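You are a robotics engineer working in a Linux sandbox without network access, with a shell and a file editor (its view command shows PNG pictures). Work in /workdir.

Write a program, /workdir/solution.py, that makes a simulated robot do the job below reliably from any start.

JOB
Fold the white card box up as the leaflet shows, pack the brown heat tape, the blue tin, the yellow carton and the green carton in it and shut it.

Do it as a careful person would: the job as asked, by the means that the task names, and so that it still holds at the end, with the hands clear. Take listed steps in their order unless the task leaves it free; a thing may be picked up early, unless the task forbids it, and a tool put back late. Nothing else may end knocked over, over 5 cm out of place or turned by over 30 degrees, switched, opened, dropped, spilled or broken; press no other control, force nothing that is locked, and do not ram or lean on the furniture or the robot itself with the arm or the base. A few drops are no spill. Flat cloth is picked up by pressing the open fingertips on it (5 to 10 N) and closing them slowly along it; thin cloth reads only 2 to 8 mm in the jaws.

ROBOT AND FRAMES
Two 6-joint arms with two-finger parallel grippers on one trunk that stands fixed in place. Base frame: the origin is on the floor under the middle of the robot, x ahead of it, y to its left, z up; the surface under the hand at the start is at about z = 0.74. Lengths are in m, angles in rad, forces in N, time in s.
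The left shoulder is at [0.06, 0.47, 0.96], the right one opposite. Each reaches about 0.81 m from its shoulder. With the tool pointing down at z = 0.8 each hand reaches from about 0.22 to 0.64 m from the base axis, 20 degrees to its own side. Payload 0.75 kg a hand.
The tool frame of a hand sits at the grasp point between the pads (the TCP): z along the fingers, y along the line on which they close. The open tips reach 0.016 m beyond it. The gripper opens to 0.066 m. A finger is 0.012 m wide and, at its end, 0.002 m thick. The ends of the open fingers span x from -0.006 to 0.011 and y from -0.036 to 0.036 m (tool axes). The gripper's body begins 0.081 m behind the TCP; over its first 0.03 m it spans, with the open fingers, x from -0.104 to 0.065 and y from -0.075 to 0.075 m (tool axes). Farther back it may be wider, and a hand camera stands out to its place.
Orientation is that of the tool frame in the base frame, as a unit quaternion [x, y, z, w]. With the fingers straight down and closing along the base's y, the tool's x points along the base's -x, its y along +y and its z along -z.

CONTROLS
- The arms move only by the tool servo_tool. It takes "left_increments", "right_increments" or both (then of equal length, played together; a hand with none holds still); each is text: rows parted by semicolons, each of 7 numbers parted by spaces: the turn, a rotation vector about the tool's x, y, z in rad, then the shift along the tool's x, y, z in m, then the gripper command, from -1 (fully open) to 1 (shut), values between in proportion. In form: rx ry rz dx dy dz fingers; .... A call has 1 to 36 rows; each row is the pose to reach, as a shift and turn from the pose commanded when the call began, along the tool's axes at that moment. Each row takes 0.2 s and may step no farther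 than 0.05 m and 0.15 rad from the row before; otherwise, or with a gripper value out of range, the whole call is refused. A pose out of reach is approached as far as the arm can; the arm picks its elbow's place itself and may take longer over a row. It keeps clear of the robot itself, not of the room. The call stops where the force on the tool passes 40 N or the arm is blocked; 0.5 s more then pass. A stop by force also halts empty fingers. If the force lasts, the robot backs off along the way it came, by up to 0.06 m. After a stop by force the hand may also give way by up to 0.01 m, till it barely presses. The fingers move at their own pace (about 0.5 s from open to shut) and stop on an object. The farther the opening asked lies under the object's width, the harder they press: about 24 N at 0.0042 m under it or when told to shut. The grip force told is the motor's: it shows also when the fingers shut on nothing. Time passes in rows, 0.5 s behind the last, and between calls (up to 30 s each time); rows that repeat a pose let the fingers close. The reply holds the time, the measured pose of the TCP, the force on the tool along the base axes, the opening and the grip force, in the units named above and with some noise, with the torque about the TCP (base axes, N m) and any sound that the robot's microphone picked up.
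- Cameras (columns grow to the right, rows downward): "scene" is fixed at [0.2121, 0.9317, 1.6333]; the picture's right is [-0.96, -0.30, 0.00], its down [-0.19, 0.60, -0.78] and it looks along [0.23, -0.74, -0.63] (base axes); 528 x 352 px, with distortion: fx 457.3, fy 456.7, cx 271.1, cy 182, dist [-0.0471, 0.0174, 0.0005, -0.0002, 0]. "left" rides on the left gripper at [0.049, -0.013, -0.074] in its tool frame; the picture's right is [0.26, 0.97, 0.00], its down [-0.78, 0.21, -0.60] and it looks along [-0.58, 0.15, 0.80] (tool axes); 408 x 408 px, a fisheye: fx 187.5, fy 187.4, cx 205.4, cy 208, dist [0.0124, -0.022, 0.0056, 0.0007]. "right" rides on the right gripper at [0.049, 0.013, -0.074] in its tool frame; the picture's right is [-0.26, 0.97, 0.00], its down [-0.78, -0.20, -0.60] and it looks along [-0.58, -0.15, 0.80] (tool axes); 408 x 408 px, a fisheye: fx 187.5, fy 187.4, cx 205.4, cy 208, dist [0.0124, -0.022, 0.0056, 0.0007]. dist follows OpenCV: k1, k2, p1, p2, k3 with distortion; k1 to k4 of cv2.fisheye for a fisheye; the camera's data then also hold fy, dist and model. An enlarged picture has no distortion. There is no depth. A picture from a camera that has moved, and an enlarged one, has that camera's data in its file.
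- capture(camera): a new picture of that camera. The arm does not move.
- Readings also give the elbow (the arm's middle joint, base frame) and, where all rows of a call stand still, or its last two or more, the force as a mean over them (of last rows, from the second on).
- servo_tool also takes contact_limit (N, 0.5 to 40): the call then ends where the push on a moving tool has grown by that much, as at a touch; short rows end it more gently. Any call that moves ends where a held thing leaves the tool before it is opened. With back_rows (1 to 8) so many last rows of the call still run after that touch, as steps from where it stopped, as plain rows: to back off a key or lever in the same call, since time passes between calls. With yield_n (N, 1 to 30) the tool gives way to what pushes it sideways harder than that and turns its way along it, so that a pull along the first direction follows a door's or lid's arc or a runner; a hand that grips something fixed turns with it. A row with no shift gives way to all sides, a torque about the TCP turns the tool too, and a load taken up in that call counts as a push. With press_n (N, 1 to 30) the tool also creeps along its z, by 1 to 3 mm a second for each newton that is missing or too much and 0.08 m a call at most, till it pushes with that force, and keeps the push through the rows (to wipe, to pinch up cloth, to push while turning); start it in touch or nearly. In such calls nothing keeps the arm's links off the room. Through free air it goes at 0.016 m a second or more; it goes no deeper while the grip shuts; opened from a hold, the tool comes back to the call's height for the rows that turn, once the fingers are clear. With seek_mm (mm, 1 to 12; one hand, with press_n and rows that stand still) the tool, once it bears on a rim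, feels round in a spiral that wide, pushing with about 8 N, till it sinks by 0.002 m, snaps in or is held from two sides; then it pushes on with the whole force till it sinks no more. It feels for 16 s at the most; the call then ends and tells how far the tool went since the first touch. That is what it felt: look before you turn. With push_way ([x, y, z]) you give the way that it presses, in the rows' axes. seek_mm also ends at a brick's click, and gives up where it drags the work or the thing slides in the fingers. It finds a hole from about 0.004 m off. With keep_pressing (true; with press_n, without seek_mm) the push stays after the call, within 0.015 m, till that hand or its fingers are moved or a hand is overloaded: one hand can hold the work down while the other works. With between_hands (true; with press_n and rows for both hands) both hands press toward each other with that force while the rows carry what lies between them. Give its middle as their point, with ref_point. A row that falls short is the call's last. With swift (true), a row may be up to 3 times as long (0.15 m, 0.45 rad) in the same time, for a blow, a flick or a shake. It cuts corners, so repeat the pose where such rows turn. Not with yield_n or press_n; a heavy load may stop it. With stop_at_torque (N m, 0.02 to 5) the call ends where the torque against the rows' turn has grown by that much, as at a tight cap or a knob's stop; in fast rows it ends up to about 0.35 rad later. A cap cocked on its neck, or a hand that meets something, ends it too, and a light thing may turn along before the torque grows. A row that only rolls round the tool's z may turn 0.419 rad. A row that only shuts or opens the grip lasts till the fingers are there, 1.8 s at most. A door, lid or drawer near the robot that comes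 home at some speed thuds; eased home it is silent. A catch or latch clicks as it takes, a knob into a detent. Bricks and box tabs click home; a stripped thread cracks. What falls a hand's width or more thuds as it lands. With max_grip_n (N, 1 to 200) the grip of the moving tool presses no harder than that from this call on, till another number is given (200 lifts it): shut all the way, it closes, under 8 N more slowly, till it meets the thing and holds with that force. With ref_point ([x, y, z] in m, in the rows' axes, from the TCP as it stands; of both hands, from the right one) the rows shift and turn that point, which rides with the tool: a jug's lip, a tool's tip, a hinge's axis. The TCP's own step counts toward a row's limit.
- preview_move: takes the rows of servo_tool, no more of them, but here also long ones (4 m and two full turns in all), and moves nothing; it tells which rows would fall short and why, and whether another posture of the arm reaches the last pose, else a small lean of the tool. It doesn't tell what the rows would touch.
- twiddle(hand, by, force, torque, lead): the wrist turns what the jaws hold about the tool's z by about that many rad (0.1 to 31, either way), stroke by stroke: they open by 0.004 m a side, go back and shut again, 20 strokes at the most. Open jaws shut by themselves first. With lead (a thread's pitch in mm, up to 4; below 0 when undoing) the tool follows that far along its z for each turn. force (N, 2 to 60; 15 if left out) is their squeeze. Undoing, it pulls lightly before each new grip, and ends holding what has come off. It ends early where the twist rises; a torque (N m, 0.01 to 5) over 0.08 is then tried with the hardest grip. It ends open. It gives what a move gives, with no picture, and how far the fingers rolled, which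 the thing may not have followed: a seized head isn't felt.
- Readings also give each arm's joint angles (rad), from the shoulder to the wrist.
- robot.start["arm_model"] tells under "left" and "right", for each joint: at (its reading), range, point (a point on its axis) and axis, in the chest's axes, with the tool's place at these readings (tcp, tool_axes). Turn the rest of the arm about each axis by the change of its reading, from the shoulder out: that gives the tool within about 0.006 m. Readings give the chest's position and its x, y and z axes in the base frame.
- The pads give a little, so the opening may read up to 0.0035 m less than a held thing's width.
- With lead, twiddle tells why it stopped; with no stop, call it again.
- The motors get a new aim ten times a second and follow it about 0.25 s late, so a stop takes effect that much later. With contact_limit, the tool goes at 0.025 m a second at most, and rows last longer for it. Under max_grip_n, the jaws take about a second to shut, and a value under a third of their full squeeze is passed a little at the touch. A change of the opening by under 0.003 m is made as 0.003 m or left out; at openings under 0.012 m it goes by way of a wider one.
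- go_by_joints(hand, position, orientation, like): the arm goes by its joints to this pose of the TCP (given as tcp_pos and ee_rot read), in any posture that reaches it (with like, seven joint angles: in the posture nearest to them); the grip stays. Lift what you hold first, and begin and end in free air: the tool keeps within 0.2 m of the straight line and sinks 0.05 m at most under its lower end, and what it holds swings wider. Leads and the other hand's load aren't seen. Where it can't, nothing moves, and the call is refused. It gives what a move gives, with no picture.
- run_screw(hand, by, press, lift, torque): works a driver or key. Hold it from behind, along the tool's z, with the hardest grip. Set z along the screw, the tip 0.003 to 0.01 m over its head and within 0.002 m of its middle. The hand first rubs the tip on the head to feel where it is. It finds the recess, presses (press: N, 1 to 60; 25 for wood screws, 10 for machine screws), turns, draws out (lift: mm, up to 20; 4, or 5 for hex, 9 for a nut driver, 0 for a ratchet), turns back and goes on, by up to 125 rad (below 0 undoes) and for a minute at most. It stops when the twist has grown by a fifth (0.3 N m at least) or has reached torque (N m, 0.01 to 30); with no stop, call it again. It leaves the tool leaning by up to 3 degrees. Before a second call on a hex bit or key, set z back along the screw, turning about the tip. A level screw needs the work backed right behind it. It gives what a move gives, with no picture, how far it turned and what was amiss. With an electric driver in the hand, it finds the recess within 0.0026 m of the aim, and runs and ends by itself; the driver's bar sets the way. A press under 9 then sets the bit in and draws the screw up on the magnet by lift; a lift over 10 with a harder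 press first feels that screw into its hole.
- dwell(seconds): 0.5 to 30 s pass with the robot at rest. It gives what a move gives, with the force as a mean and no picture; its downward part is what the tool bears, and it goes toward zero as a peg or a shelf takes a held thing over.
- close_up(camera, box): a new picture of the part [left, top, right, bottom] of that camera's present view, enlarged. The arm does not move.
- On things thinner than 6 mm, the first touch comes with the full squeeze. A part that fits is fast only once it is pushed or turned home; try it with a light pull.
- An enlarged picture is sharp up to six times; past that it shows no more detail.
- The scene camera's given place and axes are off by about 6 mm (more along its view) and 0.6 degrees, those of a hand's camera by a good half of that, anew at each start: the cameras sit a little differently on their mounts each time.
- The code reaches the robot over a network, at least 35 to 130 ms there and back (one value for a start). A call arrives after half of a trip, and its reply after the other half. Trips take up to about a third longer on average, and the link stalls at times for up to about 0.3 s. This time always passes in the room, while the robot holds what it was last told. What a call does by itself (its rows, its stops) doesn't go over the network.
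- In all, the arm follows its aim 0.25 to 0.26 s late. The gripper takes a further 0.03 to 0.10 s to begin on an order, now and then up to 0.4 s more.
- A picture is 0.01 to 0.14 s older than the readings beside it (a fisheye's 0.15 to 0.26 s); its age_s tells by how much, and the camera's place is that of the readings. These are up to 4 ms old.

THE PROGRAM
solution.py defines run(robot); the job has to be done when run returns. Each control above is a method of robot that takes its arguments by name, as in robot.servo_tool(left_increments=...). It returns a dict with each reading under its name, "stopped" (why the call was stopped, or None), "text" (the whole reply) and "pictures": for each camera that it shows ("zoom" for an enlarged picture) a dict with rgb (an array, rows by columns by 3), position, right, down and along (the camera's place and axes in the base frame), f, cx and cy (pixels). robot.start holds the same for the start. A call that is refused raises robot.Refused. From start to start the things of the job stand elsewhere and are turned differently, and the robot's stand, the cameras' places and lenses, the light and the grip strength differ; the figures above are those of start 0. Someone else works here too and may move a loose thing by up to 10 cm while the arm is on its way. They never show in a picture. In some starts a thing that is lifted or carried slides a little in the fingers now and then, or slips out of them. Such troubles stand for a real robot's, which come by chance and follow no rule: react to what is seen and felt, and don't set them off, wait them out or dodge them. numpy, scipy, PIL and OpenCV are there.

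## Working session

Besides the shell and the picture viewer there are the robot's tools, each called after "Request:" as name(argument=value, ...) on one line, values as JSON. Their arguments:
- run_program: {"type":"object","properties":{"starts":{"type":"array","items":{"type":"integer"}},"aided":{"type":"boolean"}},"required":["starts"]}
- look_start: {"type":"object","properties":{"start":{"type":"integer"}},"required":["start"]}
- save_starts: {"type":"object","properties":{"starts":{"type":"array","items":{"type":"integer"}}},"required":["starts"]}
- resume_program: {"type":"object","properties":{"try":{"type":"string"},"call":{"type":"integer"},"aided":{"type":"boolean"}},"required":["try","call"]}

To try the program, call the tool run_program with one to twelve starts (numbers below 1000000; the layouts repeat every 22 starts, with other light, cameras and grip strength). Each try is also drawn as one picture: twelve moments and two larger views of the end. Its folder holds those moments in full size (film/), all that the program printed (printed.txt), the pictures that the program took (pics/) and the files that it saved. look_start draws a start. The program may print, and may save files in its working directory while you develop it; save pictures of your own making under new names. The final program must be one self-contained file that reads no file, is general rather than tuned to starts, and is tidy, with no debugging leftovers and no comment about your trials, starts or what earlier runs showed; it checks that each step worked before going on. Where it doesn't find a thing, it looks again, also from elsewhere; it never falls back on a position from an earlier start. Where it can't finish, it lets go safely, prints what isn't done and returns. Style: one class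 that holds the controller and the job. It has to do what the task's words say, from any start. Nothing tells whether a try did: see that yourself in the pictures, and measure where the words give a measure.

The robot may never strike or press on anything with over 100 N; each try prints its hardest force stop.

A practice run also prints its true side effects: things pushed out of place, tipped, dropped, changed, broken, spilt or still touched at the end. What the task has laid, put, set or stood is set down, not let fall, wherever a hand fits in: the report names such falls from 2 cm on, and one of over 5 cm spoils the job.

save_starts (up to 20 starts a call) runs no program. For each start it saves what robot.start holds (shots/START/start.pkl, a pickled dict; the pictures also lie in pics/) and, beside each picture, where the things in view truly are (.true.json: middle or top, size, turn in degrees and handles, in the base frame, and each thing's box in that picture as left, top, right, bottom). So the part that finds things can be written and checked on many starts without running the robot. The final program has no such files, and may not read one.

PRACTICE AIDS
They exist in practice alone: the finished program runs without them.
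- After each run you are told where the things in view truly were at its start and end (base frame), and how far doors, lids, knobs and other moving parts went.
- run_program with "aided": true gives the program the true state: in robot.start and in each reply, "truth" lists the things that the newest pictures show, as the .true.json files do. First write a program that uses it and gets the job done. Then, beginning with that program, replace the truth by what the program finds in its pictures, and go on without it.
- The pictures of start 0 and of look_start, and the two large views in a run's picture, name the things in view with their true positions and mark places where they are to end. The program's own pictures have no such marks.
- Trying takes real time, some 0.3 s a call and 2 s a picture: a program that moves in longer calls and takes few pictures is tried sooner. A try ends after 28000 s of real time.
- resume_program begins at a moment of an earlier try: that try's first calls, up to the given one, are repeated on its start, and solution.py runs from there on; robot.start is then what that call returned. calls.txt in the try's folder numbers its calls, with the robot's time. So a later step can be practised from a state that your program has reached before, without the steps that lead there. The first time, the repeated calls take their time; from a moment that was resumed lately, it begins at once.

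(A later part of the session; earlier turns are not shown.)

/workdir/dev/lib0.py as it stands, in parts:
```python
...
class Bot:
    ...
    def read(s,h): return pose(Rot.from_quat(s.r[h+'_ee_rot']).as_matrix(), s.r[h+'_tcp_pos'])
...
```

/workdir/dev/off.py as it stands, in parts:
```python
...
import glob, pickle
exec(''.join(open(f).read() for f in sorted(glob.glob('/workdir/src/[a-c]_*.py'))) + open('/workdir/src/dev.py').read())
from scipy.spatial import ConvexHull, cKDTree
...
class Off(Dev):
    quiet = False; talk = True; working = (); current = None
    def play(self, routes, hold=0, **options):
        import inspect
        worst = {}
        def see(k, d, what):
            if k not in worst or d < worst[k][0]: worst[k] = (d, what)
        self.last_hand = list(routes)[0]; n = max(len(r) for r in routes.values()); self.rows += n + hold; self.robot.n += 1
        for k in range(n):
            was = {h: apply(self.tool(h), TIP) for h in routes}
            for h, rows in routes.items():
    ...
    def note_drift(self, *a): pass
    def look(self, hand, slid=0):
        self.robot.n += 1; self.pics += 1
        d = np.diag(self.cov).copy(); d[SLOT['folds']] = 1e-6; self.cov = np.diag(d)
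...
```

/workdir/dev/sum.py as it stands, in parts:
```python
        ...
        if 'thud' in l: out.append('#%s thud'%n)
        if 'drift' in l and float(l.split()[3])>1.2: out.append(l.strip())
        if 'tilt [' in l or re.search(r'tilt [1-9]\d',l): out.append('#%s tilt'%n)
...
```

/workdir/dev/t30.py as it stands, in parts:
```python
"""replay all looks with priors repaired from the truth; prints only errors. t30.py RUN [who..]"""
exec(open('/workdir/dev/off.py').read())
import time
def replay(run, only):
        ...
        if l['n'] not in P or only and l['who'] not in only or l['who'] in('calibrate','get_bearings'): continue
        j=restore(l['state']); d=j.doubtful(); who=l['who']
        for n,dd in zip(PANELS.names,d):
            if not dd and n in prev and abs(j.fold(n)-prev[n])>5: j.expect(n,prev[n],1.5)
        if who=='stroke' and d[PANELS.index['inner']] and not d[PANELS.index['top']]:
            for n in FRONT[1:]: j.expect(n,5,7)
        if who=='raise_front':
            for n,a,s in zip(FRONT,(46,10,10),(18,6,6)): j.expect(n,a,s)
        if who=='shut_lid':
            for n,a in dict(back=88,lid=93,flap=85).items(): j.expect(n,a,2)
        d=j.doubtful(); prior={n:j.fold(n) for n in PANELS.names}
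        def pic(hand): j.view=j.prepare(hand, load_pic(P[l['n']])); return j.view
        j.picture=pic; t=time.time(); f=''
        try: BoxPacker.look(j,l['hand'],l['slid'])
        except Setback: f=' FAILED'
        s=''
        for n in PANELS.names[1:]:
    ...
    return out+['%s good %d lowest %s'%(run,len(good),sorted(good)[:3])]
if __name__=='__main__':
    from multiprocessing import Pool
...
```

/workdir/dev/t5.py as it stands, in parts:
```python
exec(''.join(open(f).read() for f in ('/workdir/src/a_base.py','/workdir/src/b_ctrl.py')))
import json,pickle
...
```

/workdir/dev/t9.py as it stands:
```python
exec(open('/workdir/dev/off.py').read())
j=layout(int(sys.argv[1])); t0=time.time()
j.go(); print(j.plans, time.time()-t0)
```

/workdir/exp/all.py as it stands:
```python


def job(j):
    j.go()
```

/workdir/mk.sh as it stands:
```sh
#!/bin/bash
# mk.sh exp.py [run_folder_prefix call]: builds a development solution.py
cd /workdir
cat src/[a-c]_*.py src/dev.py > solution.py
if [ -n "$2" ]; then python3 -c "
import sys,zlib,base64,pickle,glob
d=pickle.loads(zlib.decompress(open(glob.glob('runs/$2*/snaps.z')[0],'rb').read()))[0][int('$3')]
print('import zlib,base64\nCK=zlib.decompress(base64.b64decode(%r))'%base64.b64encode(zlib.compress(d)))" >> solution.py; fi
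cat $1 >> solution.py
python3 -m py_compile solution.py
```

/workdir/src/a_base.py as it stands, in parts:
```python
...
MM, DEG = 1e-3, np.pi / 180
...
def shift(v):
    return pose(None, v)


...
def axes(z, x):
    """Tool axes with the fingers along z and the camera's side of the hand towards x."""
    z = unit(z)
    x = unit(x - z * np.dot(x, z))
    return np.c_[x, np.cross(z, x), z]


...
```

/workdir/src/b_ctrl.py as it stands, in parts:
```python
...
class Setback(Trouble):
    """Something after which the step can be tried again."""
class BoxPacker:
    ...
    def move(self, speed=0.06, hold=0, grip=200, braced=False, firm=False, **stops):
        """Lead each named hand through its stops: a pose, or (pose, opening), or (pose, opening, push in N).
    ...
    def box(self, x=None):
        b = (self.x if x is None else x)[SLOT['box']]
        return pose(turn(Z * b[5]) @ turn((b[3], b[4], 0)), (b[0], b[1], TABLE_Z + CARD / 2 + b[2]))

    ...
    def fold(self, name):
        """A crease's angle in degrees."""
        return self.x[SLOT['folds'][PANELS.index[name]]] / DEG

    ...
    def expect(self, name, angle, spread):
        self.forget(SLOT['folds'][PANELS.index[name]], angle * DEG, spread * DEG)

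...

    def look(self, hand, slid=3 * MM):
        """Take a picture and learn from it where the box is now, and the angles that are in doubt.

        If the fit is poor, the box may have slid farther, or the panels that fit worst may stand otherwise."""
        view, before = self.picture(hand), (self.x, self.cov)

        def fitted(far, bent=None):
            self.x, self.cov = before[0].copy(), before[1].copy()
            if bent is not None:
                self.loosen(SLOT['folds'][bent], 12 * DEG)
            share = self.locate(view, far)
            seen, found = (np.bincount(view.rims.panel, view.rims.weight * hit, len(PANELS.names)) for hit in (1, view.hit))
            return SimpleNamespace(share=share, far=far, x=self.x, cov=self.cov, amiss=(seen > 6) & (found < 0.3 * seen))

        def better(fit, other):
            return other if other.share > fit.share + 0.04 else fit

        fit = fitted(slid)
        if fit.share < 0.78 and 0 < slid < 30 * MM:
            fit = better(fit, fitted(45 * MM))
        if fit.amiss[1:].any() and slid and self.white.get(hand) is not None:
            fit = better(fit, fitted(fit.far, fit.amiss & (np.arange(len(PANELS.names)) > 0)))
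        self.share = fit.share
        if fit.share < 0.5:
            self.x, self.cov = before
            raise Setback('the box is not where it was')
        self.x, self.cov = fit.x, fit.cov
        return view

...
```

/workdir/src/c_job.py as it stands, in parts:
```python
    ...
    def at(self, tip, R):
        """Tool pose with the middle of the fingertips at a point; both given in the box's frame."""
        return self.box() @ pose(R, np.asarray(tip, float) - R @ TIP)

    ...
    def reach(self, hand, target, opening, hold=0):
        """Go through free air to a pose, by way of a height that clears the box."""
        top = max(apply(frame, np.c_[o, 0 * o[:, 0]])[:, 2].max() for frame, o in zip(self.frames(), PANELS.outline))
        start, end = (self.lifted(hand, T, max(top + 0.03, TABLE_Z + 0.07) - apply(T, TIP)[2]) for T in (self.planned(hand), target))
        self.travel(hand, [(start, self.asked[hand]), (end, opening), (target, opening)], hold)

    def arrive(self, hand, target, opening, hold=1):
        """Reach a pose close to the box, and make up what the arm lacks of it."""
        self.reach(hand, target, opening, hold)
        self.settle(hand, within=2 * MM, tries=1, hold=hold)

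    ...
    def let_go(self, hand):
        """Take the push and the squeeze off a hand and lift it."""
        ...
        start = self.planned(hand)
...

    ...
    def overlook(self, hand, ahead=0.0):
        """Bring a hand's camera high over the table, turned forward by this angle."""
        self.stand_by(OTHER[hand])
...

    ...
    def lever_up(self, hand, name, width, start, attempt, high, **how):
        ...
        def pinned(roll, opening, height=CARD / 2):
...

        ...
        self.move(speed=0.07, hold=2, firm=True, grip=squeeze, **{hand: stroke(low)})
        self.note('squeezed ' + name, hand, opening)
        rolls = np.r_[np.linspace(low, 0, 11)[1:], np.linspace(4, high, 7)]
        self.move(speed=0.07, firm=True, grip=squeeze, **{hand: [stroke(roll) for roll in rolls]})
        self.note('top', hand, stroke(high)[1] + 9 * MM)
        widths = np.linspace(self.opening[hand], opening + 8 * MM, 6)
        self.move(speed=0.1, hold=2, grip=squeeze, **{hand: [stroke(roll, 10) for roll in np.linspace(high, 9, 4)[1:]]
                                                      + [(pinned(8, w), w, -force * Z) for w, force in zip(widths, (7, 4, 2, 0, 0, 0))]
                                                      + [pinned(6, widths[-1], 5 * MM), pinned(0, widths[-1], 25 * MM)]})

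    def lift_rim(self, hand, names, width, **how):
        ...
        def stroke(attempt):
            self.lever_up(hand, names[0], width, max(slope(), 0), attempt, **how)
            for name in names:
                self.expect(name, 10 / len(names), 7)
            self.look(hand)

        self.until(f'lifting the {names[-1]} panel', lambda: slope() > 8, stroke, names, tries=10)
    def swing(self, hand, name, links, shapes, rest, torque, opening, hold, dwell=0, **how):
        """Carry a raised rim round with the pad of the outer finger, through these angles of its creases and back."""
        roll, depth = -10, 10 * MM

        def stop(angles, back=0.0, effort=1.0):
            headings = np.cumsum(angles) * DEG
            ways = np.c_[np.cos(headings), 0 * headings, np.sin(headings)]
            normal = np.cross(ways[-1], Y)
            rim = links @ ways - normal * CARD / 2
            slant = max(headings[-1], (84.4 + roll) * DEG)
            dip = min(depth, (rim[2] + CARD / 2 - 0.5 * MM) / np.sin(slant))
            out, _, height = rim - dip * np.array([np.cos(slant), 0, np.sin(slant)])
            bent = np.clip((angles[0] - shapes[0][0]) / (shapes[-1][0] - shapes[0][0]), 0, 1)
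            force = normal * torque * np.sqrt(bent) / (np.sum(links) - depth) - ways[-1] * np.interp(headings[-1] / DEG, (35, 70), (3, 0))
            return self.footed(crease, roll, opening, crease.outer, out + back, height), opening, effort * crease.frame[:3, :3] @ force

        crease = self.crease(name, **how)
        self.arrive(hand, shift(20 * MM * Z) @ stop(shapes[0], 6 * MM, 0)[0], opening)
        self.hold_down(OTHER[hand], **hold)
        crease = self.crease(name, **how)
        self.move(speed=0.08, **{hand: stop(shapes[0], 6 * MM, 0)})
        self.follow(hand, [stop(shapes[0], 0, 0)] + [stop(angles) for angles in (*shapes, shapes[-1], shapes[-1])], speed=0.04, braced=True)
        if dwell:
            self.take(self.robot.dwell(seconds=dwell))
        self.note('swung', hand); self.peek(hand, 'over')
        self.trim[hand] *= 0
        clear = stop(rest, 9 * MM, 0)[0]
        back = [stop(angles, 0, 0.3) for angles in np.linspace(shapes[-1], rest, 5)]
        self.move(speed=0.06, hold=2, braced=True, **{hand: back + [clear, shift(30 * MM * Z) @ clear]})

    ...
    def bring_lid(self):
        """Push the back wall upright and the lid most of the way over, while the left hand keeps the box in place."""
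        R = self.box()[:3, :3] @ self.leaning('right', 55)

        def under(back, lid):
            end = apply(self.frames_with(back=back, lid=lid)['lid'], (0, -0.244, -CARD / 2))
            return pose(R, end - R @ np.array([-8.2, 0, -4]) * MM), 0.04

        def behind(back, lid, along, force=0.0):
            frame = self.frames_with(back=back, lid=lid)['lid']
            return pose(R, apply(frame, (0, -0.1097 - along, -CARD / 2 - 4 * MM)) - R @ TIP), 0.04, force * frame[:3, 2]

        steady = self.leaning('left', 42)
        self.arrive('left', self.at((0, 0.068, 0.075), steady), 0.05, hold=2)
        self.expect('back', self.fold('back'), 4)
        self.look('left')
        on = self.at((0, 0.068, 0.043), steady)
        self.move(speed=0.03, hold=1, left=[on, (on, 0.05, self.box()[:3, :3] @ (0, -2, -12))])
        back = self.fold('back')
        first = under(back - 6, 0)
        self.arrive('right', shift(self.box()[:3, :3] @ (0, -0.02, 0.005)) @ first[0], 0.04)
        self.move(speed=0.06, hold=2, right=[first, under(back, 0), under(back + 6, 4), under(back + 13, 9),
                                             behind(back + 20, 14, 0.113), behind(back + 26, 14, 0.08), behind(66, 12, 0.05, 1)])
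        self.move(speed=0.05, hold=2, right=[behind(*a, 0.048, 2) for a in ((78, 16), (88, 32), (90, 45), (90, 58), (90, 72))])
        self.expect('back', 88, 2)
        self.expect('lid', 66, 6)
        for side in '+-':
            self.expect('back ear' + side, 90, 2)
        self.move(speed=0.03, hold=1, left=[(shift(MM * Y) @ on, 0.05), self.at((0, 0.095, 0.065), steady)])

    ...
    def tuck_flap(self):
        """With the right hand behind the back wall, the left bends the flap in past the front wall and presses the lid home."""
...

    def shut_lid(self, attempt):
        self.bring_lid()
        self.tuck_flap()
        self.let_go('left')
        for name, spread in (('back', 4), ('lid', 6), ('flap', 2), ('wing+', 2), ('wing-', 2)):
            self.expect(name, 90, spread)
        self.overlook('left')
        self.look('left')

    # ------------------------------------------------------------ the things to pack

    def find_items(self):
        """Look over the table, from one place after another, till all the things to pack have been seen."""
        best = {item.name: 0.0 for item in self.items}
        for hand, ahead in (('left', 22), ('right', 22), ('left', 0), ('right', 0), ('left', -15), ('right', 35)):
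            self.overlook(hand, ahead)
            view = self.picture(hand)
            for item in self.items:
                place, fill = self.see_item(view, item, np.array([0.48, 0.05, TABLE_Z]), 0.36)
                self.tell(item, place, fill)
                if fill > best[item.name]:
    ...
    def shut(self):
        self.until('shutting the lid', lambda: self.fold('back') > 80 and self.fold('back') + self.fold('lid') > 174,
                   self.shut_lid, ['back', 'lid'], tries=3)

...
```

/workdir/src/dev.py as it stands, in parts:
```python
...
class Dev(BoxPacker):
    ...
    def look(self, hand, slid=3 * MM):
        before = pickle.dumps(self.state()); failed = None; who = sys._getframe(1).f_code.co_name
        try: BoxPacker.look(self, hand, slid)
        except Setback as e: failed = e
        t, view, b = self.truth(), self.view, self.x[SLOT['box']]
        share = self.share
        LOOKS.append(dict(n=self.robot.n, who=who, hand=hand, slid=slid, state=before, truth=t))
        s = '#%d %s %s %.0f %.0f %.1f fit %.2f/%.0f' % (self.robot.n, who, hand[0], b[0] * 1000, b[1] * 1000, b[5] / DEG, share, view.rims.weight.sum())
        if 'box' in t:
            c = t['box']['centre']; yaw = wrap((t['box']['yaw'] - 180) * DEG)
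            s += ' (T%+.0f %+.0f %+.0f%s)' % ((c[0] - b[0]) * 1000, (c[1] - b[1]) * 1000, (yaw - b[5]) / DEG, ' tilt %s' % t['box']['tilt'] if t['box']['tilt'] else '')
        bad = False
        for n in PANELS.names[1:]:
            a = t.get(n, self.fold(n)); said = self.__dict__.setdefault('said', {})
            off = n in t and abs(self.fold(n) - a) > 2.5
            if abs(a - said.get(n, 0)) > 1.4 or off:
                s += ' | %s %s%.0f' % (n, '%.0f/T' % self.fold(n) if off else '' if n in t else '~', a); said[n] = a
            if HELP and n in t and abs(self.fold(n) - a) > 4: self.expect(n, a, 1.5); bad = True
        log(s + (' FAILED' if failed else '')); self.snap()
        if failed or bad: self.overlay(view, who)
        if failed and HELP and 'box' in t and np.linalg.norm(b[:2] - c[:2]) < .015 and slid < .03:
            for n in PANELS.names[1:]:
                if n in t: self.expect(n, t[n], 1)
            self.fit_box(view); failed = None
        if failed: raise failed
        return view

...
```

View /workdir/tmp/m.png

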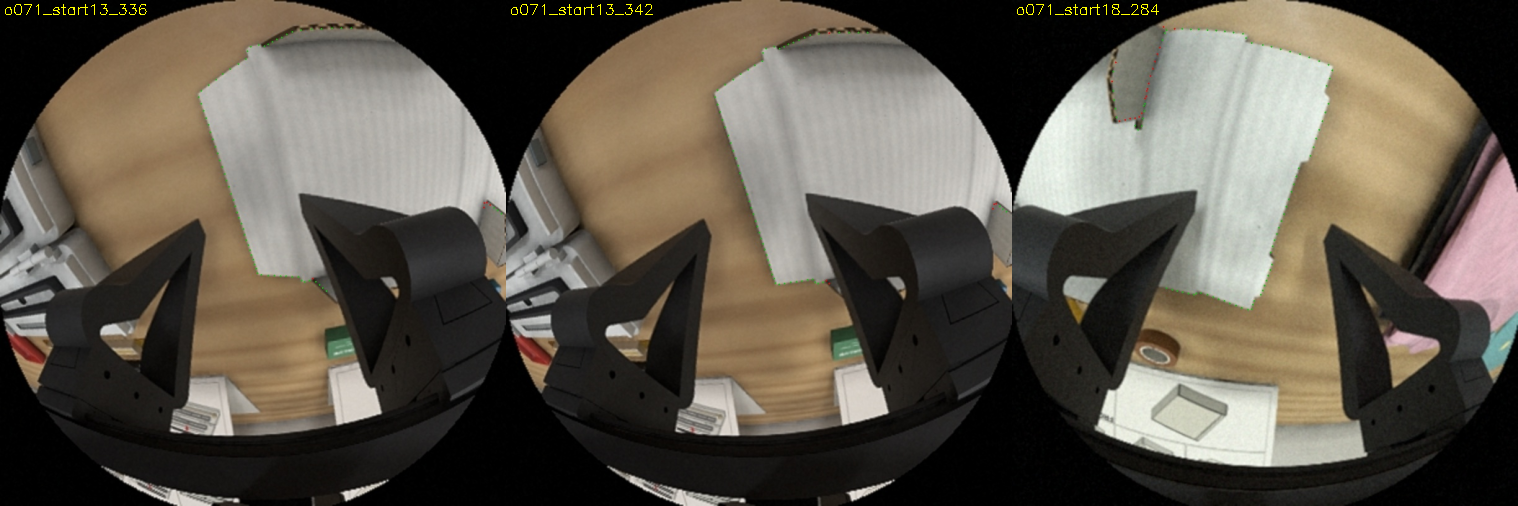

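```bash
cd /workdir && python3 - <<'EOF'
p='src/b_ctrl.py'; s=open(p).read()
s=s.replace("def look(self, hand, slid=3 * MM):","def look(self, hand, slid=3 * MM, least=0.5):").replace("if fit.share < 0.5:","if fit.share < least:")
open(p,'w').write(s)
p='src/dev.py'; s=open(p).read()
s=s.replace("def look(self, hand, slid=3 * MM):","def look(self, hand, slid=3 * MM, least=0.5):").replace("BoxPacker.look(self, hand, slid)","BoxPacker.look(self, hand, slid, least)")
open(p,'w').write(s)
p='dev/off.py'; s=open(p).read()
s=s.replace("def look(self, hand, slid=0):","def look(self, hand, slid=0, least=0):")
open(p,'w').write(s)
p='src/c_job.py'; s=open(p).read()
s=s.replace("""                self.expect(name, 10 / len(names), 7)
            self.look(hand)
""","""                self.expect(name, 10 / len(names), 7)
            self.look(hand, least=0.68)
""")
s=s.replace("[pinned(6, widths[-1], 5 * MM), pinned(0, widths[-1], 25 * MM)]})","[pinned(6, widths[-1], 5 * MM), pinned(0, widths[-1], 35 * MM)]})")
s=s.replace("""        back = self.fold('back')
        first = under(back - 6, 0)
        self.reach('right', shift(self.box()[:3, :3] @ (0, -0.02, 0.005)) @ first[0], 0.04)""".replace('self.reach','self.arrive')+"""
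        self.move(speed=0.06, hold=2, right=[first, under(back, 0), under(back + 6, 4), under(back + 13, 9),
                                             behind(back + 20, 14, 0.113), behind(back + 26, 14, 0.08), behind(66, 12, 0.05, 1)])
        self.move(speed=0.05, hold=2, right=[behind(*a, 0.048, 2) for a in ((78, 16), (88, 32), (90, 45), (90, 58), (90, 72))])
""","""        back, lid = self.fold('back'), self.fold('lid')
        if back + lid < 55:
            path = [under(back - 6, 0), under(back, 0), under(back + 6, 4), under(back + 13, 9),
                    behind(back + 20, 14, 0.113), behind(back + 26, 14, 0.08), behind(66, 12, 0.05, 1)]
        else:
            path = [behind(back - 6, lid, 0.05), behind(back, lid, 0.05)]
        self.arrive('right', shift(self.box()[:3, :3] @ (0, -0.02, 0.005)) @ path[0][0], 0.04)
        self.move(speed=0.06, hold=2, right=path)
        shapes = np.maximum((back, min(lid, 72)), ((78, 16), (88, 32), (90, 45), (90, 58), (90, 72)))
        self.move(speed=0.05, hold=2, right=[behind(*shape, 0.048, 2) for shape in shapes])
""")
a=s.index("    def shut_lid("); b=s.index("    # ------------------------------------------------------------ the things to pack")
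s=s[:a]+'''    def shut_lid(self, attempt):
        if self.fold('back') + self.fold('lid') < 160:
            self.bring_lid()
            self.tuck_flap()
        else:
            on = self.at((0, 0.054, 0.0395), axes(-Z, -X))
            self.arrive('left', shift(35 * MM * Z) @ on, 0.03)
            self.move(speed=0.02, hold=3, left=[on, (on, None, -10 * Z)])
        self.let_go('left')
        for name, angle in (('back', 88), ('lid', 93), ('flap', 86), ('wing+', 92), ('wing-', 92)):
            self.expect(name, angle, 3)
        self.overlook('left')
        try:
            self.look('left', 6 * MM, least=0.62)
        except Setback:
            for name, angle in (('back', 48), ('lid', 42), ('flap', 72)):
                self.expect(name, angle, 10)
            raise Setback('it has sprung open')

'''+s[b:]
s=s.replace("self.shut_lid, ['back', 'lid'], tries=3)","self.shut_lid, ['back', 'lid', 'flap'])")
open(p,'w').write(s)
EOF
grep -c "back + lid < 55" src/c_job.py; OMP_NUM_THREADS=1 python3 - <<'EOF'
exec(open('/workdir/dev/t30.py').read().split("if __name__")[0])
for r in ('071_start0','071_start13'): print(replay(r,['shut_lid']))
EOF
timeout 300 python3 dev/t9.py 3 2>&1 | tail -32 | cut -c1-200
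```

```text
1
["071_start0 good 1 lowest [(0.91, 'shut_lid')]"]
["071_start13 good 1 lowest [(0.93, 'shut_lid')]"]
Traceback (most recent call last):
  File "/workdir/dev/t9.py", line 3, in <module>
    j.go(); print(j.plans, time.time()-t0)
    ~~~~^^
  File "<string>", line 1963, in go
  File "<string>", line 1809, in prepare_table
  File "<string>", line 1762, in clear_way
  File "<string>", line 1755, in bring
  File "<string>", line 1031, in until
  File "<string>", line 1748, in step
  File "<string>", line 1763, in <lambda>
  File "<string>", line 1697, in shove
  File "<string>", line 1666, in approach
  File "<string>", line 565, in move
TypeError: Off.play() takes from 2 to 3 positional arguments but 4 were given
```

```bash
cd /workdir && sed -i 's/def play(self, routes, hold=0, \*\*options):/def play(self, routes, hold=0, firm=False, **options):/' dev/off.py && timeout 400 python3 dev/t9.py 3 2>&1 | tail -45 | cut -c1-170
```

```text
   ['step', 'swing', 'move'] 1233 stand 20 rrail
   ['swing', 'follow', 'move'] 652 hands 28 lrail/dummy; FB 5 r
   ['swing', 'follow', 'move'] 652 hands 27 rrail/dummy; FB 5 r
   ['swing', 'follow', 'move'] 652 hands 26 rrail/dummy
   ['swing', 'follow', 'move'] 652 hands 18 lpalm/dummy
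   ['swing', 'follow', 'move'] 652 hands 17 rpalm/dummy
   ['swing', 'follow', 'move'] 652 hands 17 rpalm/dummy
   ['step', 'swing', 'move'] 1241 hands 17 rpalm/dummy
   ['stand_by', 'let_go', 'move'] 986 hands 21 lrail/dummy
   ['stand_by', 'reach', 'travel'] 968 hands 14 rdummy/rail
   ['swing', 'follow', 'move'] 652 FB 4 r
   ['swing', 'follow', 'move'] 652 FB 5 r
   ['swing', 'follow', 'move'] 652 hands 23 rdummy/dummy
   ['swing', 'follow', 'move'] 652 hands 19 rdummy/dummy
   ['swing', 'follow', 'move'] 652 hands 19 rdummy/dummy
   ['step', 'swing', 'move'] 1241 hands 19 rdummy/dummy
   ['swing', 'follow', 'move'] 652 FB 5 r
   ['swing', 'follow', 'move'] 652 FB 5 r
   ['swing', 'follow', 'move'] 652 hands 24 rrail/dummy
   ['swing', 'follow', 'move'] 652 hands 18 rrail/dummy
   ['swing', 'follow', 'move'] 652 hands 18 rrail/dummy
   ['step', 'swing', 'move'] 1241 hands 18 rrail/dummy
   ['until', 'drag', 'move'] 1123 FB 0 r
   ['until', 'raise_back', 'move'] 1476 FB 0 r
   ['until', 'raise_back', 'move'] 1477 hands 10 ldummy/rail; F:wing- -1 r; FB 0 r
   ['until', 'raise_back', 'move'] 1479 hands 10 ldummy/rail
-- folding the back wall and the lid calls 309 rows 2141 pics 59
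   ['approach', 'reach', 'travel'] 968 elbow 30 l
   ['pack_item', 'carry', 'move'] 1741 I 4 lbr
   ['carry', 'leave', 'move'] 1675 I 4 lbr
   ['approach', 'reach', 'travel'] 968 elbow 30 r
   ['pack_item', 'carry', 'move'] 1725 elbow 30 r
-- packing calls 365 rows 2519 pics 72
   ['shut_lid', 'bring_lid', 'move'] 1504 F:front 0 l; F:top 0 l; F:inner 4 l; FB 0 l
   ['shut_lid', 'bring_lid', 'move'] 1512 box 0 rcam/flap; FB 0 r
   ['shut_lid', 'bring_lid', 'move'] 1514 box 0 rcam/flap
   ['shut_lid', 'bring_lid', 'move'] 1519 FB 1 l
   ['shut_lid', 'tuck_flap', 'move'] 1544 F:lid -1 l; F:flap 3 l; FB 0 l
   ['shut_lid', 'tuck_flap', 'move'] 1546 FB 0 r
   ['shut_lid', 'tuck_flap', 'move'] 1548 FB 0 l
   ['shut_lid', 'tuck_flap', 'move'] 1550 FB 0 l
   ['shut_lid', 'tuck_flap', 'move'] 1553 FB 0 l
   ['shut_lid', 'let_go', 'move'] 986 FB 0 l
-- shutting the box calls 385 rows 2789 pics 75
['SHOVE bl l 84 l9>9 c3', 'SHOVE gr r -161 l9>9 c3', 'br l 96 l12>12 c2', 'bl l 86 l12>12 c8', 'ye l 96 l30>24 c23', 'gr r 254 l12>12 c2'] 85.45582509040833
```

```bash
cd /workdir && ./mk.sh exp/all.py && sed -i "s/if 'drift' in l and float(l.split()\[3\])>1.2/if 'drift' in l and float(l.split()[3])>6/" dev/sum.py
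```

```text
(no output)
```

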